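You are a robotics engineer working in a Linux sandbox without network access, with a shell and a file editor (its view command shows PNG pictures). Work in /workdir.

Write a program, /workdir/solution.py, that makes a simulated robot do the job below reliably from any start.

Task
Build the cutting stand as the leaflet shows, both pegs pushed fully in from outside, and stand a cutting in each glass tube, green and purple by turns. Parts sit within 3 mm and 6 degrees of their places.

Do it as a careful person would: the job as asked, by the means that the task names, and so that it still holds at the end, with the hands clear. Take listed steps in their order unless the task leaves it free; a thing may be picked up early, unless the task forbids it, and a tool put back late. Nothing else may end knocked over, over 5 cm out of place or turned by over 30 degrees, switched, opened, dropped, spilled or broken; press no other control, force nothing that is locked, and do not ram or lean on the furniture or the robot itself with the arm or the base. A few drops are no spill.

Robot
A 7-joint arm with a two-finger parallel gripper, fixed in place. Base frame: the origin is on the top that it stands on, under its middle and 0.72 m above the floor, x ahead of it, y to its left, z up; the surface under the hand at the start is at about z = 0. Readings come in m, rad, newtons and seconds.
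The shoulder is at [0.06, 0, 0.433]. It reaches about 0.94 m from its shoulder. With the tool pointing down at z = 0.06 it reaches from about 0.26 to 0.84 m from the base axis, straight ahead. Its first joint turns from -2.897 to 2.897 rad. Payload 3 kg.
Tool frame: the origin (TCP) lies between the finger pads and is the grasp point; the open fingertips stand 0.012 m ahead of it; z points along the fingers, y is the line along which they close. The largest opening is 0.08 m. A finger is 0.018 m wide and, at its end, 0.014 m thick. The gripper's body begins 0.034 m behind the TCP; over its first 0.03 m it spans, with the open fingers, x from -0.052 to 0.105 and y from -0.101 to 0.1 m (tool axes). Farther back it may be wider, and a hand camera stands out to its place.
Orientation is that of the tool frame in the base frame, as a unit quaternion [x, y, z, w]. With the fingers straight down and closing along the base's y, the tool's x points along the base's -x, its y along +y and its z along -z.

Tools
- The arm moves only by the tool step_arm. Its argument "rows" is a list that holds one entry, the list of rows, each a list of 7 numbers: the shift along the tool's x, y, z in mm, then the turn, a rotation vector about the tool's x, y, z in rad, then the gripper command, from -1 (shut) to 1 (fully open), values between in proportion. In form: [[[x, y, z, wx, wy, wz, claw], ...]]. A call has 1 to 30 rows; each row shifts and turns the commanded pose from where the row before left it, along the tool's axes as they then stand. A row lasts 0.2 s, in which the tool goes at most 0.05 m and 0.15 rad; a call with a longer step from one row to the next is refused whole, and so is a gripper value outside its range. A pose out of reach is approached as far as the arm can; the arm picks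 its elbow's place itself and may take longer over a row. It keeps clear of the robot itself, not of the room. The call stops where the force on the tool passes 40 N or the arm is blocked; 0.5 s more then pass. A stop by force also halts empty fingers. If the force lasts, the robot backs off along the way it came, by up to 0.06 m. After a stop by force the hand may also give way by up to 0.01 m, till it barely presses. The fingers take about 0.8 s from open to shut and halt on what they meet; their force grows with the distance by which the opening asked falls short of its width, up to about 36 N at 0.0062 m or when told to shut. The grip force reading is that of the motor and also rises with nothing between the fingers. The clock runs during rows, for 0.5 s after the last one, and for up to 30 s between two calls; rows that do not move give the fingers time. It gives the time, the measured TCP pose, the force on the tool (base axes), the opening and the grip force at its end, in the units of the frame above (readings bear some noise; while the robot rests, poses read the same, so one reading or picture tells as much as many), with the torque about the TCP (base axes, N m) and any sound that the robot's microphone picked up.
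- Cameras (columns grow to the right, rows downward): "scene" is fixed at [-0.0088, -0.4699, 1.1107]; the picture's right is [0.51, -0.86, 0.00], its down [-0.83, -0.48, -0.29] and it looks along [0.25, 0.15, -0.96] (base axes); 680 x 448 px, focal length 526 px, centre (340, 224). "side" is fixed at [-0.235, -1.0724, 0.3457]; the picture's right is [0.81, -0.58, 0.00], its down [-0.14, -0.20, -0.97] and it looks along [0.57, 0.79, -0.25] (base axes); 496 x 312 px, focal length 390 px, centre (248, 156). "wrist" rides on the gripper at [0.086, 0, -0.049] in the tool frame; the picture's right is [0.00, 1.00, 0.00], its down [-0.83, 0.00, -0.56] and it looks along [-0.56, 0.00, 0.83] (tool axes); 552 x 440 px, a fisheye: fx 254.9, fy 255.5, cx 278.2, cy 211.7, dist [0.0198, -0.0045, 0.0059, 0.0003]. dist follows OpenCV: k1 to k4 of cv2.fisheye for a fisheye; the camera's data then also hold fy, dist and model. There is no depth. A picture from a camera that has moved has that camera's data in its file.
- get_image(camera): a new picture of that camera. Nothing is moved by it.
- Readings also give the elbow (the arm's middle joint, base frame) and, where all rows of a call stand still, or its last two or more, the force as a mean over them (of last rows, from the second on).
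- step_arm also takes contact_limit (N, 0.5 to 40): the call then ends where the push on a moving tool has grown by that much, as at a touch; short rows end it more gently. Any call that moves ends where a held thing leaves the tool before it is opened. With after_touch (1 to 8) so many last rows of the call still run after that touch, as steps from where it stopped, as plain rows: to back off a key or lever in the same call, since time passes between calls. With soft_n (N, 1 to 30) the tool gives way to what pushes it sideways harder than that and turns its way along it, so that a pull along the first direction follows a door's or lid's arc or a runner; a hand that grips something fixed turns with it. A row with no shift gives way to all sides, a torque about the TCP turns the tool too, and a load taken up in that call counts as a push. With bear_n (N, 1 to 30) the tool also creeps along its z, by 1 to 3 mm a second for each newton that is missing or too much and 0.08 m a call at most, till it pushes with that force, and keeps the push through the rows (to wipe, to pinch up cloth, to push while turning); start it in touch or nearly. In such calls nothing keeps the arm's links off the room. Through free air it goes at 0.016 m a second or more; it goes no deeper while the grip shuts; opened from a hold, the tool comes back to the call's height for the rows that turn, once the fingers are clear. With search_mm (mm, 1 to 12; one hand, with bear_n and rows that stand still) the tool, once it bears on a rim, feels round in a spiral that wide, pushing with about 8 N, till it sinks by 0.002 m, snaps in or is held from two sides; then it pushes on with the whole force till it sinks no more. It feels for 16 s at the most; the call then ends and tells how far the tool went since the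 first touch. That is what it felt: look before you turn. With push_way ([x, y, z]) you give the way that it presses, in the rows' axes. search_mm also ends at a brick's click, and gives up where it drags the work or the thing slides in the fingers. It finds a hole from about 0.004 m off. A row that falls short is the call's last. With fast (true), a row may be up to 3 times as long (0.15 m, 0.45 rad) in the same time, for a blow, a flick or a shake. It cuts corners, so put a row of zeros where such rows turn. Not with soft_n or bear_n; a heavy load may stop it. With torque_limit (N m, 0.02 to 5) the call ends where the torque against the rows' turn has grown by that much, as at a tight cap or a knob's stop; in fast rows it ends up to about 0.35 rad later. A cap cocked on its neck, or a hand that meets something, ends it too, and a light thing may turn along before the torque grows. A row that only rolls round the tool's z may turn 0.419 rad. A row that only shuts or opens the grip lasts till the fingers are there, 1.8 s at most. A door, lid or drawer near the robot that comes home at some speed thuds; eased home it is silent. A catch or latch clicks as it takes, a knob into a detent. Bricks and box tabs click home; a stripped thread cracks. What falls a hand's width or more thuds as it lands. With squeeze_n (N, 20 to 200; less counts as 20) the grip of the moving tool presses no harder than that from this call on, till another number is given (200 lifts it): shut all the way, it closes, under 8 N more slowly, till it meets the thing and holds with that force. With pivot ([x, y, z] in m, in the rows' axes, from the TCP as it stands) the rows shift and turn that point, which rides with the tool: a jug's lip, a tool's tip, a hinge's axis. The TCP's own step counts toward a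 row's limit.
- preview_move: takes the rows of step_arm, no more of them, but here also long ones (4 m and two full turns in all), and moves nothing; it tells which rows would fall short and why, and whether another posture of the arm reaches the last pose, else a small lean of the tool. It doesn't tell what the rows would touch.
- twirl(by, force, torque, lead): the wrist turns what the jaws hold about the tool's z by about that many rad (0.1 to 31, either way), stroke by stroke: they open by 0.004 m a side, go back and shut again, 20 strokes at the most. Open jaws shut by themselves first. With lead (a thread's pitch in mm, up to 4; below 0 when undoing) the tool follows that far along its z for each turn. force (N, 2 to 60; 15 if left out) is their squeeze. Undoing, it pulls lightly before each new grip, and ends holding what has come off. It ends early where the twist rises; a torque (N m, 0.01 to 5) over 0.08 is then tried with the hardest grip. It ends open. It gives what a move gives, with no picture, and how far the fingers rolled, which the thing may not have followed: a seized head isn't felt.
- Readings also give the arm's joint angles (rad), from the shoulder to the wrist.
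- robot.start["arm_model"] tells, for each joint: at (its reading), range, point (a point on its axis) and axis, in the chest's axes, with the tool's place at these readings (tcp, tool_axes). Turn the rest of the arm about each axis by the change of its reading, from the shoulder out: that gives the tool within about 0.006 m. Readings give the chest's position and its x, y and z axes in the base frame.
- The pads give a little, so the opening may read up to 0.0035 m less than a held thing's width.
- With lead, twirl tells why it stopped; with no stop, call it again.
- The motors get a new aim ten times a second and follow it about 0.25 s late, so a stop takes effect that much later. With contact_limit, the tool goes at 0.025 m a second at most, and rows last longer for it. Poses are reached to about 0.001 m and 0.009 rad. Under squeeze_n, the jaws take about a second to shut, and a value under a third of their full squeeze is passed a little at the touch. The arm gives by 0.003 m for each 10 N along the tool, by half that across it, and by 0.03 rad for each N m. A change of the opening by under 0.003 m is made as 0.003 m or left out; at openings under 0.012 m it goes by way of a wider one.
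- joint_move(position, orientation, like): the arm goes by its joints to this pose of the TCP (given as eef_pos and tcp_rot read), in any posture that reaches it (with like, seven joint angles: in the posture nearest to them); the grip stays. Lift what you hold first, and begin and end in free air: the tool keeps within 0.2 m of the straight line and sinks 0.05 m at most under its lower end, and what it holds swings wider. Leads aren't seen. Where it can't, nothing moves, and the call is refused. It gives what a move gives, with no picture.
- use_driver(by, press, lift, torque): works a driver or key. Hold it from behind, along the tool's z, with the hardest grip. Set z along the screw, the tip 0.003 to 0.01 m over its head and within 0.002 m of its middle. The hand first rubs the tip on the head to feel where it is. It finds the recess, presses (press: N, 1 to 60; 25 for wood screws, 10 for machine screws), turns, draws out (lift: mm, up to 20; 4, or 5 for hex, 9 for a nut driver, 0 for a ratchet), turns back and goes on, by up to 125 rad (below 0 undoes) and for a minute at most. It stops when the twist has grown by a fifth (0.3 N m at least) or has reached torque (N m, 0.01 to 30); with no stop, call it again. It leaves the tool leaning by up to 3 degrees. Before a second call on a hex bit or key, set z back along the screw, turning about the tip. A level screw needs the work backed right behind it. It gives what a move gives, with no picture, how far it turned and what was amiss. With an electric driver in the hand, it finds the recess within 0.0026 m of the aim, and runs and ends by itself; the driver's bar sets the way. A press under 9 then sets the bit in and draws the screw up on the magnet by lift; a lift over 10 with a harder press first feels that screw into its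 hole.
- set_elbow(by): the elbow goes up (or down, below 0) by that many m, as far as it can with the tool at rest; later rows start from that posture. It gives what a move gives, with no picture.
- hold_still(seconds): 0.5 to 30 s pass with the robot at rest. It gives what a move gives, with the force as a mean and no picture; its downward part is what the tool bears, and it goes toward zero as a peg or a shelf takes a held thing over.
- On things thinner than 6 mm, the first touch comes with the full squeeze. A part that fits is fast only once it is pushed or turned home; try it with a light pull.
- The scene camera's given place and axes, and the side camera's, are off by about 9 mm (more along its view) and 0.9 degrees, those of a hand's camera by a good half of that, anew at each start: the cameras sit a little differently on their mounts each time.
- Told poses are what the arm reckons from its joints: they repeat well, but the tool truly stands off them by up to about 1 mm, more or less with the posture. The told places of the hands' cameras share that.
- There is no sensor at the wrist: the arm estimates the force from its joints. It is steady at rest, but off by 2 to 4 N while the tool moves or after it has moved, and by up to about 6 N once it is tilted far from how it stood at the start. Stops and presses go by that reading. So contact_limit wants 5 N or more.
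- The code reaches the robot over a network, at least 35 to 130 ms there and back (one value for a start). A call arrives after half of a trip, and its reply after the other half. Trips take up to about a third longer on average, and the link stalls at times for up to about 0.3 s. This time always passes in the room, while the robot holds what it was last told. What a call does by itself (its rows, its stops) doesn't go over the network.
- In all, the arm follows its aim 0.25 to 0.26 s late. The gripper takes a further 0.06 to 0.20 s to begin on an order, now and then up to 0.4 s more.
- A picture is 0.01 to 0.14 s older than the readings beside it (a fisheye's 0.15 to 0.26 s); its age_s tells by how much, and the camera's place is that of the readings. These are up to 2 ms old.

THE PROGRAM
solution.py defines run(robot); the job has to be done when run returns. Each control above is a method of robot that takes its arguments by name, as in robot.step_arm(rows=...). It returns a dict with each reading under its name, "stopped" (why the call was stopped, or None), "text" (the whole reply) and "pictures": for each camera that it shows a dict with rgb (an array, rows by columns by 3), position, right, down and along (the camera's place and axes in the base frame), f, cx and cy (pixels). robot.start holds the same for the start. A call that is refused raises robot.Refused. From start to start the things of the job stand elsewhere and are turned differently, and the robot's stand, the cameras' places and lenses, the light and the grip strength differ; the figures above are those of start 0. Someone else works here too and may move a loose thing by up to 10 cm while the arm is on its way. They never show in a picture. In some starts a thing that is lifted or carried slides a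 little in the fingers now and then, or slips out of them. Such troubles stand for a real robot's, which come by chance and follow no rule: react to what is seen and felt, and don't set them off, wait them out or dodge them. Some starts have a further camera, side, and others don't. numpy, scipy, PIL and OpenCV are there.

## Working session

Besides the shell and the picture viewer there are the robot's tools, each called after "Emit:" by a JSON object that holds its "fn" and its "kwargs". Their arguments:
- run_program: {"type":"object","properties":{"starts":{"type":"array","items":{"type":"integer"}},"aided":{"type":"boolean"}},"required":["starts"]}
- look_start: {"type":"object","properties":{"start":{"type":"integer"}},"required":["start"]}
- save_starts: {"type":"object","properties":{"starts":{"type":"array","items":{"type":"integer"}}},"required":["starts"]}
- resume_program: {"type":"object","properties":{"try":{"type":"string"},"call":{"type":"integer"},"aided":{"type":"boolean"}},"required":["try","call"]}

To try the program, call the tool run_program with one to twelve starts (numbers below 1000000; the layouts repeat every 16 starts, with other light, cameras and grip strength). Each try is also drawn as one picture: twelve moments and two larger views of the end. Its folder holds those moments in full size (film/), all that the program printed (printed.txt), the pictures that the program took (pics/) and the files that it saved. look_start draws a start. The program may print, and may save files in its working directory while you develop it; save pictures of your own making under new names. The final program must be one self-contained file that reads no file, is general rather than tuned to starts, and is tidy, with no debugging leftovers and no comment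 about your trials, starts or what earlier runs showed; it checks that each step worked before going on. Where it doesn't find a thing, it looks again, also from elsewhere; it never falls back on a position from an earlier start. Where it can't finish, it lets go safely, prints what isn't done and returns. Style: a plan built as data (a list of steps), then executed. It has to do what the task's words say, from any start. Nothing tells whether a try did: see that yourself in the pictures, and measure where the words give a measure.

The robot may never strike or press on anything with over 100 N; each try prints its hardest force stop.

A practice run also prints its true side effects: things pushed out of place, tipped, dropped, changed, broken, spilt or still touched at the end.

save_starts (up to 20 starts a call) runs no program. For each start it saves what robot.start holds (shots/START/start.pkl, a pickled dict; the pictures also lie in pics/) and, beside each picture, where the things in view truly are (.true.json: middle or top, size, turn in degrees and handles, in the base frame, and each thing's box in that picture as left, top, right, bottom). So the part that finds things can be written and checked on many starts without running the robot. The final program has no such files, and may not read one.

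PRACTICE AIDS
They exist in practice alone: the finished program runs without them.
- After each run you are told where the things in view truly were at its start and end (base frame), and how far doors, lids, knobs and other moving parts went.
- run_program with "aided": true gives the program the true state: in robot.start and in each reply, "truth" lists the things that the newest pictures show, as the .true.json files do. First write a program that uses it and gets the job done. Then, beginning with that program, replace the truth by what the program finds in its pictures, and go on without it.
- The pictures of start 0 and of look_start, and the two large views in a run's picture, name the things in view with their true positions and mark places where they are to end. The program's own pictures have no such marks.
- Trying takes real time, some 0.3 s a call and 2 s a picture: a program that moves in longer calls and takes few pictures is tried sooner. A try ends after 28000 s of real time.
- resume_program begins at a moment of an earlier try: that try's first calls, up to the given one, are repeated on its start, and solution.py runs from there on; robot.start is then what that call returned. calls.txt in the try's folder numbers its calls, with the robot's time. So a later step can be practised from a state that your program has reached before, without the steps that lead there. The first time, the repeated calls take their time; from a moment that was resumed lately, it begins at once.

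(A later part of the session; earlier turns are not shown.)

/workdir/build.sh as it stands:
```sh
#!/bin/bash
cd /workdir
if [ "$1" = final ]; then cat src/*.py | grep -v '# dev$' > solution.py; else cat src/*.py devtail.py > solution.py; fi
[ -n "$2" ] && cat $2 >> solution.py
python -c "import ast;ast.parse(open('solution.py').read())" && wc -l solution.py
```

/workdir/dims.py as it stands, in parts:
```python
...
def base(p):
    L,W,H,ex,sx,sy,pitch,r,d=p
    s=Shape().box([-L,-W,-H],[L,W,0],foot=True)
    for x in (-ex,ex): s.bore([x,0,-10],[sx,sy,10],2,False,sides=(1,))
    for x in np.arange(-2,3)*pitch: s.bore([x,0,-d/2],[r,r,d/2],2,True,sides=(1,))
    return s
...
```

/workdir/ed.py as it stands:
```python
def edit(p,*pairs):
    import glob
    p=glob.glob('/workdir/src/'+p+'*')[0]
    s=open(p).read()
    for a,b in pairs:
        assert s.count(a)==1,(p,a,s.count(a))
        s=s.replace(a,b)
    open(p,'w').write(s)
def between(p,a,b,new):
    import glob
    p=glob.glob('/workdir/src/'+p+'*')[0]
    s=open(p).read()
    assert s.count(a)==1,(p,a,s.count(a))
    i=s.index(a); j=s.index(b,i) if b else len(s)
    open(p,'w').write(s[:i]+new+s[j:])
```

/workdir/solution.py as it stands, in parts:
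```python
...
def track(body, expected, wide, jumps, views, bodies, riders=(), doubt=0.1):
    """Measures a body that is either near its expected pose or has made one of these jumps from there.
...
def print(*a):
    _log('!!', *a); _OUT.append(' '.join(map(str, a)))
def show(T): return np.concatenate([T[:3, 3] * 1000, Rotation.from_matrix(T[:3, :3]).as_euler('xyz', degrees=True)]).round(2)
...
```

```bash
cd /workdir && cat src/75_work.py
```

```text
# ---------------------------------------------------------------- handling the parts

PLACED = spread([2, 2, 1.2], [0.25, 0.25, 1])           # the stand, as a close picture may show it
RESTING = spread([3, 3, 1], [0.7, 0.7, 4])              # a loose part, likewise
IN_HAND = spread([0.45, 0.3, 0.45], 0.35)               # a held part, in the tool's axes
PLAY = {"end": spread([0.4, 0.4, 0.2], [0.3, 0.6, 1]), "rail": spread([0.4, 0.4, 0.2], [0.5, 0.1, 0.15]),
        "peg": spread([2, 0.4, 0.4], [4, 2, 2]), "tube": spread([0.6, 0.6, 0.5], [0.5, 0.5, 1])}
# How things may have moved since the last look: a loose part, the stand, a part in the fingers.
NUDGES = mixes([steps(12, 2), steps(12, 2), 0], [0, 0, steps(8, 2)])
SHOVES = mixes([steps(20, 1), steps(5, 1), 0], [0, 0, steps(1.5, 0.5)])
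SLIDES = mixes([steps(6, 1), 0, steps(6, 1)], [0, steps(12, 0.5), 0])
# Pushed along its length, the stand leans on its loose ends before it slides.
LEANS = np.concatenate([shove @ (np.eye(4) + np.multiply.outer(steps(0.08, 0.01), np.outer([1, 0, 0, 0], [0, 0, 1, 0])))
                        for shove in mixes([steps(12, 1), steps(2, 1), 0], [0, 0, steps(0.5, 0.5)])])
# The opening (m) and the squeeze (N) that a grip asks for. A stem is held by its give, as a shut grip would crush it.
CLASPS = collections.defaultdict(lambda: (0.0, 200), tube=(0.0, 25), cutting=(0.002, 200))


class Handler:
    """Takes parts, keeps track of them in the hand and lets them go."""

    def __init__(self, bench):
        self.bench, self.arm, self.base = bench, bench.arm, bench.base
        self.homes = {}         # where each part on the stand belongs, in the base's axes
        self.part = None        # the part in the hand ...
        self.grip = None        # ... the grip on it ...
        self.anchor = None      # ... and where it should be in the tool's axes
        self.view = None        # the last picture of the stand ...
        self.stand = None       # ... and its pose in it, with its lean
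        self.way_out = []       # poses of the tool that lead back to free air
        self.missed = []        # things to be searched for
        self.close_ups = {}     # the last close pictures of the cutting that is to be taken next
        self.origins = {}       # where the things that may be slid aside stood at first
        self.put_off = set()    # the cuttings that have been left for later
        self.snags = collections.Counter()      # how much oftener taking a part has failed than it was given more room

    def lose(self, body, why, stray=30):
        """Notes that a thing has to be searched for, and gives the trouble that this is."""
        if body is self.part:
            self.part = None
        else:
            self.bench.suspect(body, stray)
        self.homes.pop(body, None)
        self.bench.lose(body)
        self.missed.append(body)
        return Trouble(f"the {body.name} {why}")

    def holding(self):
        return self.arm.squeeze > 3 and abs(self.arm.width + 0.001 - self.grip.width) < 0.0035

    def check_hold(self):
        if self.part and not self.holding():
            raise self.lose(self.part, "slipped out of the fingers")

    def glide(self, corners, touch=12, speed=0.06):
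        arrived = self.arm.glide(corners, speed, touch, rest=True)
        self.check_hold()
        return arrived

    def ease(self, corners, touch):
        """Glides, and takes the last bit slowly, as it ends close to something hard."""
        near = blend(corners[-1], corners[-2], min(0.005 / gap(*corners[-2:])[0], 1))
        return self.glide(corners[:-1] + [near], touch) and self.glide(corners[-1:], touch, 0.008)

    def leave(self):
        """Takes the hand back to free air."""
        way, self.way_out = self.way_out, []
        for T in way:
            if not any(self.glide([T], touch) for touch in (10, 20)):
                raise Trouble("the hand is caught")

    # ------------------------------------------------------------ looking

    def recognise(self, part, views):
        """Measures where a loose part rests, and makes sure that the last of the views shows it there."""
        T, bodies, board = part.at(), self.bench.bodies, self.bench.board
        before = part.T, board.T
        if part.kind == "cutting":
            fit_cutting(part, views, bodies, spread([2, 2, 3], [1.5, 1.5, 10]))
            right_way_round(part, views, bodies)
            match = cutting_match(part, views[-1:], bodies)
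        elif part.parent is board:      # its rack tells more of a glass tube's place than its own faint edges
            match, _ = track(board, self.bench.levelled(board), PLACED, NUDGES, views, bodies, [(part, part.T, PLAY["tube"])])
            part.T, board.T = inv(self.bench.levelled(board)) @ part.at(), self.bench.levelled(board)
        else:
            upright = inv(pose(T[:3, 3])) @ T
            match, _ = track(part, part.T, in_axes(T, RESTING), inv(upright) @ NUDGES @ upright, views, bodies)
        note("recognise", part.name, match, show(inv(T) @ part.at()))  # dev
        if match.share < 0.5 or match.count < 4:
            part.T, board.T = before
            raise self.lose(part, "isn't where it was", 60)

    def examine(self, part):
        """Measures a loose part closely, from two sides."""
        views = []
        for _ in range(2):
            views.append(self.bench.look_at(self.bench.outline(part), 0.2, views, steep=0.4, stem=part.at()[:3, 2]))
        self.recognise(part, views)
        self.close_ups = {part: views}

    def measure_held(self, view):
        part, bodies, last = self.part, self.bench.bodies, self.part.T
        if part.kind == "cutting":
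            pads = frame(self.grip.T[2, 3] * EZ, EZ, np.cross(self.anchor[1, :3], EZ))
            swivel = 1.5 if view.shows(carry(view.tool @ self.anchor, BARE[:1]), bodies)[0] else 0.1
            for wide in (spread([0.5, 0.4, 2.5], [0.7, swivel, 8]), spread([2, 0.4, 5], [1, 8, 16])):
                part.T = self.anchor
                match = fit_cutting(part, [view], bodies, wide, pads)
                if stem_shows(part, [view], bodies, 1):
                    break
            else:
                part.T = last
        else:
            pieces = len(view.edges(part, bodies))
            if pieces < 8:
                return
            sags = pose(np.outer(np.arange(0, 26, 0.5) * MM, unit(self.arm.T[2, :3] * [-1, 0, -1])))
            for slides in {"peg": [SLIDES], "tube": [sags]}.get(part.kind, [sags, SLIDES]):
                match, slid = track(part, self.anchor, in_axes(part.T, IN_HAND), inv(part.T) @ slides @ part.T,
                                    [view], bodies, doubt=0.12 + 4 / pieces)
                if slid:
                    self.anchor = part.T
                if match.share > 0.7:
                    break
        note("    held", round(match.share, 2), match.count, show(part.T @ self.grip.T))  # dev

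    def measure(self):
        """Looks, and measures the part in the hand and the stand with what is on it. Tells whether the stand showed."""
        view, bench, base = self.arm.look(), self.bench, self.base
        self.check_hold()
        if self.part:
            self.measure_held(view)
        pegging = self.part and self.part.kind == "peg"
        hooked = pegging and abs((inv(base.T) @ self.part.at() @ spot(*TIPS["peg"][0]))[0, 3]) < (END_AT + 6) * MM
        riders = [(body, home, PLAY[body.kind]) for body, home in self.homes.items() if body.kind in PLAY]
        before = {body: body.T for body in bench.group(base)}
        match, jumped = track(base, bench.levelled(base), PLACED, LEANS if pegging else SHOVES, [view], bench.bodies, riders)
        upright = abs(base.T[2, 3] - BASE_TOP * MM) < 0.004 and np.abs(base.T[2, :2]).max() < 1.3 * DEG
        found = match.share > 0.55 and upright
        if not found:
            for body, T in before.items():
                body.T = T
        self.view, self.stand, (x, y, _, position) = view, base.T, base.T[:3].T
        base.T = frame(position, np.cross(x, y), x)
        if hooked:      # a peg in its hole may lift the stand a little, and mustn't follow it up
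            base.T[2] = before[base][2]
        note("    stand", round(match.share, 2), match.count, jumped, show(base.T), "lean", round(x @ self.stand[:3, 2] / DEG, 1))  # dev
        return found or match.count < 15

    def find_stand(self):
        """Makes sure that the stand is where it's thought to be, if need be by a look from elsewhere."""
        if not self.measure():
            last, q = self.base.T, self.arm.q
            trouble = self.lose(self.base, "has moved", 100)
            self.tidy_up()
            if self.base not in self.bench.bodies or gap(last, self.base.T)[0] > 0.005 or gap(last, self.base.T)[1] > 2 * DEG:
                raise trouble
            self.bench.go(q)
            self.measure()

    # ------------------------------------------------------------ taking and letting go

    def come(self, q, opening):
        """Takes the empty hand to a posture, and sets its opening."""
        if opening < self.arm.opening:
            self.arm.jaws(opening)
        self.bench.go(q)
        if opening > self.arm.opening:
            self.arm.jaws(opening)

    def fetch(self, take):
        """Takes a part, unless a last look shows it too far from where the take was planned."""
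        arm, part, grip = self.arm, take.part, take.grip
        planned = part.at() @ grip.T
        self.bench.tried.append(planned)
        if part.kind == "cutting":      # counted from shut, the jaws' steps lead to a stem's clasp without an overshoot
            arm.jaws(0.0, 200)
        self.come(take.q, grip.opening)
        views = self.close_ups.pop(part, []) + [arm.look()]
        self.recognise(part, views)
        tool = part.at() @ grip.T
        if part.kind in ("tube", "cutting"):
            tool = moved(planned, carry(part.at(), grip.T[2, 3] * EZ) - carry(planned @ inv(grip.T), grip.T[2, 3] * EZ))
        distance, angle = gap(planned, tool)
        if distance > 0.005 or angle > 6 * DEG:
            self.close_ups = {part: views} if part.kind == "cutting" else {}
            self.bench.tried.pop()
            return
        self.way_out = shifted(tool, take.approach[::-1])
        self.snags[part] += 1
        self.ease(shifted(tool, take.approach + [0 * EZ]), 10)
        if gap(arm.T, tool)[0] > 0.003:
            raise self.lose(part, "couldn't be reached")
        arm.jaws(*CLASPS[part.kind])
        self.grip = grip
        note("width", arm.width, "squeeze", arm.squeeze, "off", show(inv(tool) @ arm.T))  # dev
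        if not self.holding():
            arm.jaws(grip.opening)
            raise self.lose(part, "wasn't caught")
        self.anchor = pinched(part.kind, inv(arm.T) @ part.at(), grip)
        self.part, part.parent, part.T = part, arm.hand, self.anchor
        self.way_out = shifted(arm.aim, take.lift)
        self.leave()
        self.bench.tried.pop()
        self.snags[part] = 0

    def drag(self, body, slide):
        """Slides a large thing over the table."""
        arm, bench, self.grip = self.arm, self.bench, slide.grip
        self.come(slide.q, slide.grip.opening)
        match, _ = track(body, bench.levelled(body), PLACED, NUDGES, [arm.look()], bench.bodies)
        note("drag", body.name, match, show(body.T), show(slide.goal))  # dev
        if match.share < 0.55:
            raise self.lose(body, "has moved", 100)
        tool = bench.levelled(body) @ slide.grip.T
        self.way_out = [moved(tool, 0.06 * EZ)]
        self.glide(self.way_out + [tool], 6)
        arm.jaws(*CLASPS[body.kind])
        note("width", arm.width, "squeeze", arm.squeeze, "off", show(inv(tool) @ arm.T))  # dev
        if self.holding():
            start = arm.T
            self.glide([slide.goal @ inv(bench.levelled(body)) @ arm.aim], 28)
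            body.T = arm.T @ inv(start) @ body.T
        arm.jaws(slide.grip.opening)
        self.way_out = [moved(arm.aim, 0.06 * EZ)]
        self.lose(body, "was slid aside")

    def origin(self, body):
        return self.origins.setdefault(body, self.bench.levelled(body))

    def sweep(self, move):
        """Pushes a cutting aside with the fingertips; if they land on its stem, they roll it along."""
        arm, (above, down, across, up) = self.arm, move.tools
        self.bench.tried.append(down)
        self.come(move.q, 0.0)
        self.way_out = [above]
        self.glide([above, down @ spot(0, 0, 1.5 * move.rolls)], 7)
        stroke = (across - down)[:3, 3]
        note("sweep", move.rolls, show(inv(down) @ arm.T), arm.force)  # dev
        if move.rolls:
            arm.wipe(stroke)
        else:
            self.glide([moved(arm.aim, stroke)], 8)
        note("swept", show(inv(across) @ arm.T), arm.force)  # dev
        arm.look()  # dev
        self.way_out = [moved(arm.aim, (up - across)[:3, 3])]

    def would_free(self, cutting, move, T, seat):
        """Whether a cutting could be taken if a move left it in this pose."""
        board = self.bench.board
        kept = cutting.parent, cutting.T, board.T
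        cutting.parent, cutting.T, board.T = None, T, move.goal if isinstance(move, Slide) else board.T
        take, _ = self.choose([cutting], seat)
        cutting.parent, cutting.T, board.T = kept
        return take is not None

    def plan_loosening(self, cutting, seat):
        """The best move to give a cutting more room, its pose after that, and whether it can be taken then."""
        options = list(itertools.islice(Loosener(self.bench, cutting).moves(self.origin(self.bench.board)), 8))
        if not options:
            raise Trouble(f"no way to take the {cutting.name}")
        for move, worth, T in options:
            if worth > -MM and self.would_free(cutting, move, T, seat):
                return move, T, True
        return options[0][0], options[0][2], False

    def loosen(self, cutting, seat):
        """Gives a cutting that the hand can't get at more room. If that looks hard, the other cuttings go first."""
        board, (move, T, frees) = self.bench.board, self.plan_loosening(cutting, seat)
        note("loosen", type(move).__name__, frees, show(inv(board.T) @ T))  # dev
        others = [part for part in self.bench.parts if part.kind == "cutting" and part.name != cutting.name and part not in self.homes]
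        if others and not frees and cutting not in self.put_off:
            self.put_off.add(cutting)
            raise Trouble(f"the {cutting.name} is hard to get at")
        self.snags[cutting] = max(self.snags[cutting] - 1, -1)
        if isinstance(move, Slide):
            self.drag(board, move)
        else:
            self.sweep(move)
        cutting.parent, cutting.T, self.close_ups = None, T, {}
        self.lose(cutting, "was moved aside", 40)

    def plan_put(self, seat):
        """How to put the held part at a seat; None if it can't be done with this grip."""
        return Planner(self.bench, self.part).best_put([self.grip._replace(T=inv(self.part.T))], seat)[1]

    def release(self, retreat, parent=None):
        part, self.part = self.part, None
        part.ride(parent)
        self.arm.jaws(self.grip.opening)
        self.way_out = shifted(self.arm.aim, retreat)

    def sink(self, bottom):
        """Lowers the held tube to a height, and feels for the hole wherever it bears on a rim."""
        def short():
            return self.part.at()[2, 3] - bottom

        self.glide([moved(self.arm.aim, -(short() + 0.003) * EZ)], 7)
        before = np.inf
        while 0.002 < short() < before - 0.004:
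            before = short()
            note("  short", before / MM)  # dev
            self.arm.feel(-EZ)
            self.check_hold()
        note("  short", short() / MM)  # dev
        if short() > 0.024:     # by less, it is past the last rim and may only have slid down in the fingers
            raise Trouble("the tube doesn't go in")

    def plan_parking(self, seat):
        """How to put the held part down; if it can be, such that a new grip then leads to the seat."""
        part, puts = self.part, []
        while len(puts) < 8 and (put := self.plan_put(Planner(self.bench, part).parking([put.goal for put in puts]))):
            if seat is None or self.best_take(Body(part.name, part.shape, put.goal, kind=part.kind), seat, "seat"):
                return put
            puts.append(put)
        if not puts:
            raise Trouble(f"no place to put the {part.name} down")
        return puts[0]

    def park(self, seat=None):
        """Puts the held part down on the table, on its way to a seat."""
        part = self.part
        for _ in range(3):
            held, put = part.T, self.plan_parking(seat)
            self.bench.go(put.q)
            self.check_hold()
            self.measure_held(self.arm.look())
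            if gap(held, part.T)[1] < 10 * DEG:
                break
        tool = put.goal @ inv(part.T)
        self.way_out = shifted(tool, put.way)
        if part.kind == "tube":
            self.glide(self.way_out, 7)
            self.sink(put.goal[2, 3])
        else:
            self.ease(self.way_out + [tool], 7)
        self.release(put.retreat)
        self.leave()
        self.lose(part, "was put down")

    def let_go(self):
        """Puts down what is still in the hand, if need be straight below, and takes the hand clear."""
        with contextlib.suppress(*self.arm.mishaps):
            self.leave()
            if self.part:
                self.park()
        if self.part:
            above = self.arm.aim
            self.arm.glide([moved(above, -above[2, 3] * EZ)], touch=7)
            self.release([])
            self.arm.glide([above], touch=12)

    def tidy_up(self):
        """Takes the hand to free air, and finds what has been lost."""
        self.check_hold()
        self.leave()
        while self.missed:
            self.bench.search(self.missed.pop(0))

    def best_take(self, part, seat, purpose):
        """The best take of a part that leads to the seat, to a parking place, or to one by any grip that will hold."""
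        planner = Planner(self.bench, part, grazing=purpose == "rescue" and part.kind == "cutting")
        if part.kind != "cutting":
            options = skewed_grips(part) if purpose == "rescue" else grips(part.kind)
        elif purpose == "rescue":
            options = scant_grips(part, planner.room, (0.8 + self.snags[part]) * MM)
        else:
            options = stem_grips(part)
        return options and planner.best_take(options, seat if purpose == "seat" else planner.parking())

    def choose(self, parts, seat):
        """The best take of one of these parts, if any, and whether it leads to the seat or only to a better place."""
        for purpose in ("seat", "parking", "rescue"):
            takes = [take for part in parts if (take := self.best_take(part, seat, purpose))]
            if takes:
                return min(takes, key=lambda take: take.cost), purpose == "seat"
        return None, False

    def bring(self, name, seat):
        """Gets a part of this name into the hand, and gives the way to put it at the seat."""
        bench = self.bench
        for _ in range(14):
            self.tidy_up()
            if self.part:
                put = self.plan_put(seat) if self.part.name == name else None
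                if put:
                    return put
                self.park(seat if self.part.name == name else None)
                continue
            loose = [part for part in bench.parts if part.name == name and part not in self.homes]
            known = [part for part in loose if part in bench.bodies]
            if not known and not bench.search(loose[0]):
                raise Trouble(f"the {name} is nowhere to be seen")
            known = known or loose[:1]
            take, direct = self.choose(known, seat)
            part = take.part if take else known[0]
            note("take", name, direct, take and (round(take.cost, 1), show(take.grip.T)))  # dev
            if part.kind == "cutting" and part not in self.close_ups:
                self.examine(part)
            elif take:
                self.fetch(take)
                if self.part and not direct:
                    self.park(seat)
            elif part.kind == "cutting":
                self.loosen(part, seat)
            else:
                raise Trouble(f"no way to take the {name}")
        raise Trouble(f"the {name} can't be brought to its place")
```

```bash
cd /workdir && cat src/80_job.py
```

```text
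# ---------------------------------------------------------------- building the stand

# A mouth that a part's tips have to get into, in mm: how far before the part's place it lies, how far before it the
# part is lined up, how far past it the part is then sent, how far past it a tip must get to count as in, and the play
# in the two directions across the way. Where the play is least, the tries are set off along a spiral with this stride.
# With feel, a tip that bears on the rim feels round for the mouth. A part that sticks at an optional gate is left there.
Gate = collections.namedtuple("Gate", "mouth hover plunge passed play stride tries feel optional", defaults=[False] * 2)
PECKS = [0.6 * np.sqrt(k) * heading(2.4 * k)[:2] for k in [0, *range(20)]]
PEG_TILT = spot(24, 0, 0) @ pose(turn=3 * DEG * EY) @ spot(-24, 0, 0)       # head up, as the end leans under the push
PRESSES = [(1.4, 6), (1.8, 8), (2.2, 10)]   # mm: a peg that stands out farther than this is pushed this far past its place
GLASS = Shape().solid([-93, -13, 0], [93, 13, TUBE_LENGTH - 3])     # the row of tubes, behind which a stem fades


def posed(goal, tips, shifts, lead):
    """The goal, turned and shifted so that its tips are off by these shifts; the leading tip exactly so."""
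    points = carry(goal, tips)
    span = points[-1] - points[0]
    turn = np.cross(span, shifts[-1] - shifts[0]) / max(span @ span, 1e-9)
    return pose(points[lead] + shifts[lead], turn) @ pose(-points[lead]) @ goal


def seat_of(step, kind, base):
    """The poses in which a part fills a step's place, and the way there, in the base frame."""
    if kind == "peg":
        turns = pose(turn=np.outer(np.arange(4) * np.pi / 2, EX))
    else:
        turns = turned(np.arange(0, 360, 15 if kind == "tube" else 180) * DEG)

    def rigid(grip):
        return base @ step.place @ turns, np.zeros(len(turns))

    def dropped(grip):
        """A cutting is let go with the fingers over the tube's rim, and best with its wide leaves across the stand."""
        low = grip.T[2, 3] / MM - fingertip(np.arccos(-grip.T[2, 2]) / DEG)
        ups, yaws = (a.ravel() for a in np.meshgrid(max(TUBE_LENGTH + 2 - low, 0) + np.array([0, 25]),
                                                    np.arange(24) * 15 * DEG - np.arctan2(-grip.T[0, 1], grip.T[1, 1])))
        return base @ step.place @ pose(np.outer(ups * MM, EZ), np.outer(yaws, EZ)), ups / 40 + 1.5 * np.sin(yaws) ** 2

    return Seat(dropped if kind == "cutting" else rigid, list(np.array(step.way) * MM @ base[:3, :3].T))


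@functools.lru_cache(None)
def pushes():
    """Poses of the shut hand, in a peg's axes, in which a fingertip lies against its head."""
    found = []
    for yaw, tilt, roll in itertools.product(range(0, 360, 90), range(-15, 61, 15), steps(45, 15)):
        T = pose(turn=-tilt * DEG * EY) @ frame((0, 0, 0), -EZ, heading(yaw * DEG))
        corners = carry(T, FINGERTIPS)
        T = moved(T, np.array([-16 + 10 * min(tilt * DEG, 0), 0, -3.5 * (tilt <= 0)]) * MM - corners[np.argmax(corners[:, 0])] * [1, 0, 1])
        found.append(Grip(pose(turn=roll * DEG * EX) @ T, 0.0, 0.0, 0.0))
    return found


class Builder(Handler):
    """The actions that the plan is made of."""

    def __init__(self, bench):
        super().__init__(bench)
        self.fumbles = 0        # how often the part in the hand has failed to go in
        self.pressed = set()    # the pegs that have been pressed home

    def survey(self, step):
        self.bench.survey()
        self.missed += [part for part in self.bench.parts if part not in self.bench.bodies]

    def make_room(self, step):
        """Slides the base or the tray a little if it stands too near to something for the hand to work there."""
        self.tidy_up()
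        body = getattr(self.bench, step.part)
        for _ in range(2):
            slide = Planner(self.bench, body).elbow_room(self.origin(body), step.place)
            if slide:
                self.drag(body, slide)
                self.tidy_up()

    def put_back(self, step):
        """Slides the board back if it has been moved far."""
        board = self.bench.board
        for _ in range(4):
            self.tidy_up()
            if board not in self.bench.bodies and not self.bench.search(board):
                raise Trouble("the board is nowhere to be seen")
            slide = Planner(self.bench, board).way_back(self.origin(board))
            if slide is None:
                return
            self.drag(board, slide)
        raise Trouble("the board doesn't go back")

    def occupant(self, step):
        """The part that has been put at a step's place, if any."""
        return next((part for part, home in self.homes.items()
                     if part.name == step.part and np.linalg.norm((home - step.place)[:3, 3]) < 0.015), None)

    def misses(self, goal):
        """How far the held part's tips are from where they'd be at a goal, in the base's axes."""
        tips = np.array(TIPS[self.part.kind]) * MM
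        return carry(inv(self.stand) @ self.part.at(), tips) - carry(goal, tips)

    def tool_for(self, goal):
        """The tool's pose that has the held part at a goal in the base's axes."""
        return self.base.T @ goal @ inv(self.part.T)

    def line_up_at(self, goal, lead, axis, tolerances):
        """Brings the held part to a goal in free air, till the picture shows its leading tip there."""
        tip, axes = np.array(TIPS[self.part.kind][lead]) * MM, self.base.T[:3, :3]
        for _ in range(3):
            self.arm.land(self.tool_for(goal), carry(self.part.T, tip), axes @ axis, tolerances @ axes.T)
            self.measure()
            note("  before", self.misses(goal).ravel() / MM)  # dev
            if np.linalg.norm(tolerances @ self.misses(goal)[lead]) < 1.6:
                break

    def advance(self, T):
        """Glides to a pose among leaves that give way: after a touch it goes on, for as long as it gets farther."""
        left = np.inf
        while gap(self.arm.T, T)[0] < left - 0.002:
            left = gap(self.arm.T, T)[0]
            if self.glide([T], 7):
                break

    def feed(self, goal, axis, gates, aside):
        """Gets the held part's tips through the gates, one after the other. aside keeps where each of them went in."""
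        tips, start = np.array(TIPS[self.part.kind]) * MM, aside.copy()
        tries, offsets = np.zeros((len(gates), len(tips)), int), np.zeros((len(gates), len(tips), 3))
        while (outside := self.misses(goal) @ axis > [[(gate.mouth - gate.passed) * MM] for gate in gates]).any():
            index = outside.any(1).argmax()
            gate, waiting = gates[index], outside[index]
            lead = np.argmin(np.linalg.norm(carry(self.part.T, tips), axis=1) + ~waiting)
            if tries[index, lead] == gate.tries and gate.optional:
                return
            if tries[index, lead] == gate.tries:
                raise Trouble(f"the {self.part.name} doesn't go in")
            across, stroke = np.array([v for v in np.eye(3) if abs(v @ axis) < 0.5]), (gate.hover + gate.plunge) * MM
            offsets[index, lead] = np.equal(gate.play, min(gate.play)) * gate.stride * MM * PECKS[tries[index, lead]] @ across
            tries[index, lead] += 1
            aside[:] = start + offsets.sum(0)
            heights = (gate.mouth + gate.hover) * MM + stroke * np.where(waiting, np.arange(len(tips)) != lead, -1)
            before = posed(goal, tips, aside + np.outer(heights, axis), lead)
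            note("  gate", gate.mouth, "tip", lead, aside[lead] / MM)  # dev
            self.line_up_at(before, lead, axis, across / (0.55 * MM * np.array(gate.play))[:, None])
            inward = -self.base.T[:3, :3] @ axis
            touched = not self.glide([moved(self.arm.aim, stroke * inward)], 7)
            if touched and self.part.kind == "cutting":     # that turns it in the fingers, in a way that hardly shows
                raise Trouble(f"the {self.part.name} met the tube's rim")
            if touched and gate.feel:
                self.arm.feel(inward)
            self.measure()
            note("  inside", self.misses(moved(goal, gate.mouth * MM * axis)).ravel() / MM)  # dev

    def send_home(self, goal, axis, gates):
        """Feeds the held part through the gates, and on to its goal as far as it goes without force."""
        tips = np.array(TIPS[self.part.kind]) * MM
        aside = np.zeros_like(tips)
        if self.part.kind == "tube":
            self.line_up_at(moved(goal, (CUP_DEPTH + TOP_SEAT + RAIL_THICK + 5) * MM * EZ), 0, axis, np.array([EX, EY]) / (0.6 * MM))
            self.sink((self.base.T @ goal)[2, 3])
            return
        for _ in range(4):
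            self.feed(goal, axis, gates, aside)
            if self.part.kind == "peg" or (self.misses(goal) @ axis).max() < 1.5 * MM:
                return
            if self.part.kind == "cutting":
                self.advance(moved(self.arm.aim, -(self.misses(goal)[0] @ axis) * EZ))
                if self.arm.T[2, 3] < (BASE_TOP + TUBE_LENGTH + 50) * MM:       # from here it slides the rest of the way
                    return
                break
            self.arm.aim = blend(self.arm.aim, self.arm.T, 0.4)
            self.glide([self.tool_for(posed(goal, tips, aside, 0))], 7)
            self.measure()
            note("  home", self.misses(goal).ravel() / MM)  # dev
        if (self.misses(goal) @ axis).max() > 0.006:
            raise Trouble(f"the {self.part.name} doesn't go all the way down")

    def unthread(self, goal, lift, retreat):
        """Lifts the held rail off the ends again, level so as not to jam. If the stand comes along, it's set down again."""
        rail, level = self.part, self.tool_for(moved(goal, self.misses(goal)[:, 2].max() * EZ))
        self.way_out = [level, self.tool_for(moved(goal, lift))]
        self.leave()
        if not self.measure():
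            self.glide([level], 7)
            self.release(retreat)
            self.lose(rail, "sticks on the ends")

    def install(self, step):
        """Puts a part in its place, unless one sits there already."""
        self.tidy_up()
        if self.base not in self.bench.bodies and not self.bench.search(self.base):
            raise Trouble("the stand is nowhere to be seen")
        if self.occupant(step):
            self.inspect(self.occupant(step), step)
            return
        kind = next(part.kind for part in self.bench.parts if part.name == step.part)
        seat = seat_of(step, kind, self.base.T)
        if self.part and self.fumbles > (self.part.kind in ("end", "rail")):
            self.park(seat if self.part.name == step.part else None)
        self.fumbles *= self.part is not None
        put = self.bring(step.part, seat)
        part, goal, way = self.part, inv(self.base.T) @ put.goal, np.array(step.way) * MM
        self.bench.go(put.q)
        self.find_stand()
        self.fumbles += 1
        if kind == "peg" and gap(inv(part.T), self.grip.T)[1] > 6 * DEG:
            raise Trouble("the peg has turned in the fingers")
        self.way_out = [self.tool_for(moved(goal, shift)) for shift in way[::-1]]
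        self.glide(self.way_out[::-1], 10)
        axis = unit(way[-1])
        raised = (goal - step.place)[:3, 3] @ axis / MM
        tilt = step.place @ PEG_TILT @ inv(step.place) if kind == "peg" else np.eye(4)
        try:
            self.send_home(tilt @ goal, axis, [gate._replace(mouth=gate.mouth - raised) for gate in step.gates])
        except Trouble:
            if self.part and kind == "rail":
                self.unthread(goal, way[0], put.retreat)
            raise
        self.release(put.retreat, self.base)
        self.homes[part] = moved(goal, -raised * MM * axis)
        self.pressed.discard(part)
        self.leave()
        self.inspect(part, step)

    def sight(self, part, axis):
        """Measures a part on the stand, which may stand out along an axis."""
        home, bench, views = self.homes[part], self.bench, []
        for _ in range(4):
            if views or part.kind in ("peg", "cutting"):
                bench.go(bench.vantage(bench.outline(part), 0.2, views, steep=0.3, stem=self.base.T[:3, 0]))
            self.find_stand()
            views.append(self.view)
            if part.kind == "cutting":
                part.T = home
                part.T = home @ leanings()[likeness(part, leanings(), views[-2:]).argmax()]
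                match = fit_cutting(part, views[-2:], bench.bodies + [Body("glass", GLASS, self.base.T)], spread(1, [0.7, 0.7, 8]))
            else:
                part.T, outs = home, inv(home) @ pose(np.outer(np.arange(45 if part.kind == "tube" else 25) * MM, axis)) @ home
                match, _ = track(part, home, PLAY[part.kind], outs, views[-1:], bench.bodies, doubt=0.1 * (part.kind != "peg"))
            note("  sight", part.name, match, show(inv(home) @ part.T))  # dev
            if match.count >= 10 and (match.share > 0.7 and len(views) > 1 if part.kind == "cutting" else match.share > 0.55):
                return
        raise self.lose(part, "doesn't show on the stand")

    def inspect(self, part, step):
        """Makes sure that a part sits in its place; a peg is pressed home."""
        axis, tips = unit(step.way[-1]), np.array(TIPS[part.kind]) * MM

        def measured():
            self.sight(part, axis)
            return carry(part.T, tips) - carry(self.homes[part], tips)

        off = measured()
        if part.kind == "peg":
            for allowed, beyond in PRESSES:
                if (off[0] @ axis > allowed * MM or part not in self.pressed) and self.press(part, step, beyond * MM):
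                    off = measured()
            if off[0] @ axis > 2.4 * MM:
                raise Trouble("the peg doesn't go fully in")
        elif part.kind != "cutting" and np.linalg.norm(off, axis=1).max() > 2.2 * MM:
            del self.homes[part]
            raise Trouble(f"the {part.name} doesn't sit right")

    def press(self, peg, step, beyond):
        """Pushes a peg in with a fingertip, if there is room. A head that hangs before the rail's end is lifted on the way."""
        axis = unit(step.way[-1])
        out = (peg.T - step.place)[:3, 3] @ axis
        start = [(out + 0.01) * axis + height * EZ for height in (0.035, 0)]
        seat = Seat(lambda grip: ([self.base.T @ step.place], [0.0]), list(start @ self.base.T[:3, :3].T))
        push, put = Planner(self.bench, peg).best_put(pushes(), seat)
        if put is None:
            return False
        self.come(put.q, 0.0)
        self.find_stand()
        up = (out > 0.011) * 0.003 * EZ
        shifts = start + [(out - 0.003) * axis, (out - 0.004) * axis + up, up - beyond * axis]
        tools = [self.base.T @ moved(step.place, shift) @ push.T for shift in shifts]
        self.way_out = tools[1::-1]
        self.glide(tools, 10)
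        self.pressed.add(peg)
        self.leave()
        return True
```

```bash
cd /workdir && ./build.sh final && grep -n -E "note\(|show\(|checkpoint|_tb|open\(|pickle|# dev" solution.py; python -m pyflakes solution.py 2>&1 | head; python - <<'E'
import ast,re,builtins,symtable
src=open('/workdir/solution.py').read()
t=ast.parse(src)
names=[]
for n in ast.walk(t):
    if isinstance(n,(ast.FunctionDef,ast.ClassDef)): names.append(n.name)
for n in t.body:
    if isinstance(n,ast.Assign):
        for x in ast.walk(n.targets[0]):
            if isinstance(x,ast.Name): names.append(x.id)
for k in set(names):
    if len(re.findall(r'\b'+k+r'\b',src))<2: print('unused',k)
g={}; exec(compile(src,'s','exec'),g)
def walk(s):
    for y in s.get_symbols():
        if y.is_global() and y.is_referenced() and y.get_name() not in g and not hasattr(builtins,y.get_name()): print('undefined',y.get_name(),s.get_name())
        if s.get_type()=='function' and y.is_local() and not y.is_referenced() and not y.is_parameter() and y.get_name()!='_':
            if not any(y.get_name() in [z.get_name() for z in c.get_symbols()] for c in s.get_children()): print('unused local',y.get_name(),s.get_name())
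    for c in s.get_children(): walk(c)
walk(symtable.symtable(src,'s','exec'))
print(max(map(len,src.split('\n'))))
E
grep -n "#" solution.py | grep -v "# -----" | cut -c1-200
```

```text
2938 solution.py
1223:        self._note(robot.start)
1234:    def _note(self, reply):
1248:        self._note(self.robot.step_arm(rows=[rows], **options))
1315:            self._note(self.robot.joint_move(position=T[:3, 3].tolist(), like=q.tolist(),
python3.13: No module named pyflakes
unused run
undefined shove top
undefined k top
undefined x top
undefined side top
undefined tube top
undefined colour top
unused local points paleness
unused local side likeness
unused local points cutting_match
unused local origins forward
unused local tall arm_gap
unused local claw _send
unused local T grips_at
unused local own best_take
unused local turn elbow_room
unused local change room_with
unused local hand sweeps
unused local corners outline
unused local slid genexpr
unused local gone lose
unused local jumped measure
unused local push press
139
241:HOLES = np.arange(-2, 3) * 40.0     # mm along the stand
249:SHEET = 8.0                         # the tray and the board are this thick
730:BARE = np.array([(0, 0, -7), (0, 0, -4), (0, 0, -1.5), (0, 0, 166)]) * MM     # just past its two ends
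734:ON_ITS_LINE = spread([1.2, 1.2, 2], [1.5, 1.5, 10])     # a cutting whose stem has been found
916:# Balls that cover the links: link, place in its axes, radius (mm).
1021:FAR = 0.03      # gaps are measured up to this ...
1022:BATCH = 300     # ... and for so many poses at a time, to spare memory
1024:CHANCE = np.random.default_rng(0)       # for the stops on a way round things
1025:LEAST_GAP = {"mounting": 3.0, "leaflet": 4.0, "counter": 8.0, "cutting": -9.0}     # mm; leaves may be brushed
1220:        self.mishaps = (Trouble, robot.Refused, ValueError, LookupError)       # what may end a step early
1224:        self.aim = self.T       # the commanded pose, from which the next rows go on
1228:        self.bumps = []         # where the tool was when the arm met something in a quick move
1335:# T is the tool's pose in the part's axes; the fingers come at the part with this opening and close to this width.
1338:        "tube": [(0, 0, 0)], "cutting": [(0, 0, 0)]}    # the points that go in first
1340:FINGERTIPS = np.array(list(itertools.product((-9.5, 9.5), (-14, 14), [12]))) * MM       # corners of the shut fingers
1375:    elif kind == "base":        # a finger in each of two cups
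1377:    elif kind == "tray":        # across the ends' holder
1380:    elif kind == "board":       # across either rack
1428:    costs += 2 * ((tools @ CAMERA)[:, 2, 3] > LEAF_AT * MM) + (ways[:, 2] + 30).clip(0) / 20    # where the cut end won't show
1473:Seat = collections.namedtuple("Seat", "goals way")      # goals(grip) gives the part's poses and their costs
1474:# How near to the robot and to tall things the stand and the tray may be left, and how far they may be slid and turned.
1493:        self.brush = (4 if part.kind == "cutting" else 1) * MM      # how far the part's blocks may be cut into
1521:            spare = page.gap(poses, shape)      # a stiff leaf would hook behind the leaflet's edge and drag it along
1529:        if self.part.kind == "cutting" and T[2, 2] > 0.7:       # a rising hand would lift it by its leaves
1691:# The shut hand's poses (above, down, across and up again), its posture, and whether it rolls the stem from above.
1693:STEM_MARKS = np.outer(np.arange(0, 141, 10), EZ) * MM   # from the cut end to where the leaves bear
1744:            prop = np.argmin((heights - pushed)[:-3])       # where the stem bears
1778:        heels = np.repeat([38, 32, 27, 24, 21.5, 17, 13, 9, 6], len(tools)) * MM        # how far they reach behind the point
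1846:FLAT = spread([8, 8, 0.8], [0.25, 0.25, 4])     # a thing that lies on the table, its place roughly known
1851:BOARD_AREA = ((-190, 190), (-40, 300), 20)      # mm; where the cuttings are looked for first
1852:# The ways in which a kind of part may rest on a level surface.
1883:        self.tried = []         # poses of the tool at which taking a part has failed
1884:        self.unreached = []     # postures that the arm has found no way to
1885:        self.haunts = {}        # for each lost thing, a block round the place where it may be
1989:        grace = 0.08 * (body is self.base and len(members) > 3)     # much of a built stand lies in shade or behind glass
1997:                # One of the riders may have slid.
2050:            least = GOOD_MATCH - 0.02 * min(len(taken) - 1, 4)      # a blurred picture of a dark thing matches less well
2200:PLACED = spread([2, 2, 1.2], [0.25, 0.25, 1])           # the stand, as a close picture may show it
2201:RESTING = spread([3, 3, 1], [0.7, 0.7, 4])              # a loose part, likewise
2202:IN_HAND = spread([0.45, 0.3, 0.45], 0.35)               # a held part, in the tool's axes
2205:# How things may have moved since the last look: a loose part, the stand, a part in the fingers.
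2209:# Pushed along its length, the stand leans on its loose ends before it slides.
2212:# The opening (m) and the squeeze (N) that a grip asks for. A stem is held by its give, as a shut grip would crush it.
2221:        self.homes = {}         # where each part on the stand belongs, in the base's axes
2222:        self.part = None        # the part in the hand ...
2223:        self.grip = None        # ... the grip on it ...
2224:        self.anchor = None      # ... and where it should be in the tool's axes
2225:        self.view = None        # the last picture of the stand ...
2226:        self.stand = None       # ... and its pose in it, with its lean
2227:        self.way_out = []       # poses of the tool that lead back to free air
2228:        self.missed = []        # things to be searched for
2229:        self.close_ups = {}     # the last close pictures of the cutting that is to be taken next
2230:        self.origins = {}       # where the things that may be slid aside stood at first
2231:        self.put_off = set()    # the cuttings that have been left for later
2232:        self.snags = collections.Counter()      # how much oftener taking a part has failed than it was given more room
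2279:        elif part.parent is board:      # its rack tells more of a glass tube's place than its own faint edges
2340:        if hooked:      # a peg in its hole may lift the stand a little, and mustn't follow it up
2370:        if part.kind == "cutting":      # counted from shut, the jaws' steps lead to a stem's clasp without an overshoot
2491:        if short() > 0.024:     # by less, it is past the last rim and may only have slid down in the fingers
2597:# A mouth that a part's tips have to get into, in mm: how far before the part's place it lies, how far before it the
2598:# part is lined up, how far past it the part is then sent, how far past it a tip must get to count as in, and the play
2599:# in the two directions across the way. Where the play is least, the tries are set off along a spiral with this stride.
2600:# With feel, a tip that bears on the rim feels round for the mouth. A part that sticks at an optional gate is left there.
2603:PEG_TILT = spot(24, 0, 0) @ pose(turn=3 * DEG * EY) @ spot(-24, 0, 0)       # head up, as the end leans under the push
2604:PRESSES = [(1.4, 6), (1.8, 8), (2.2, 10)]   # mm: a peg that stands out farther than this is pushed this far past its place
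2605:GLASS = Shape().solid([-93, -13, 0], [93, 13, TUBE_LENGTH - 3])     # the row of tubes, behind which a stem fades
2653:        self.fumbles = 0        # how often the part in the hand has failed to go in
2654:        self.pressed = set()    # the pegs that have been pressed home
2735:            if touched and self.part.kind == "cutting":     # that turns it in the fingers, in a way that hardly shows
2755:                if self.arm.T[2, 3] < (BASE_TOP + TUBE_LENGTH + 50) * MM:       # from here it slides the rest of the way
2872:# A step: what it's called, its action, the part, the part's place in the base's axes, the way there as shifts in mm,
2873:# the gates on that way, and the earlier steps that are checked again if it fails.
2892:# The stages in their order; within a stage, a step that fails is tried again after the others.
```

```bash
cd /workdir && python - <<'E'
from ed import edit
edit('75',("match, jumped = track(base","match, _ = track(base"),("match.count, jumped, show(base.T)","match.count, show(base.T)"))
E
./build.sh final && cp solution.py final_085.py && rm -rf src_085 && cp -r src src_085 && python - <<'E'
import ast
t=ast.parse(open('/workdir/solution.py').read())
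for f in ast.walk(t):
    if isinstance(f,ast.FunctionDef):
        st={n.id for n in ast.walk(f) if isinstance(n,ast.Name) and isinstance(n.ctx,ast.Store)}|{a.arg for a in f.args.args}
        ld={n.id for n in ast.walk(f) if isinstance(n,ast.Name) and isinstance(n.ctx,ast.Load)}
        if st-ld-{'_','self'}: print(f.name,st-ld-{'_','self'})
at={n.attr for n in ast.walk(t) if isinstance(n,ast.Attribute) and isinstance(n.ctx,ast.Store)}-{n.attr for n in ast.walk(t) if isinstance(n,ast.Attribute) and isinstance(n.ctx,ast.Load)}
print(at)
E
```

```text
2938 solution.py
rigid {'grip'}
survey {'step'}
put_back {'step'}
set()
```

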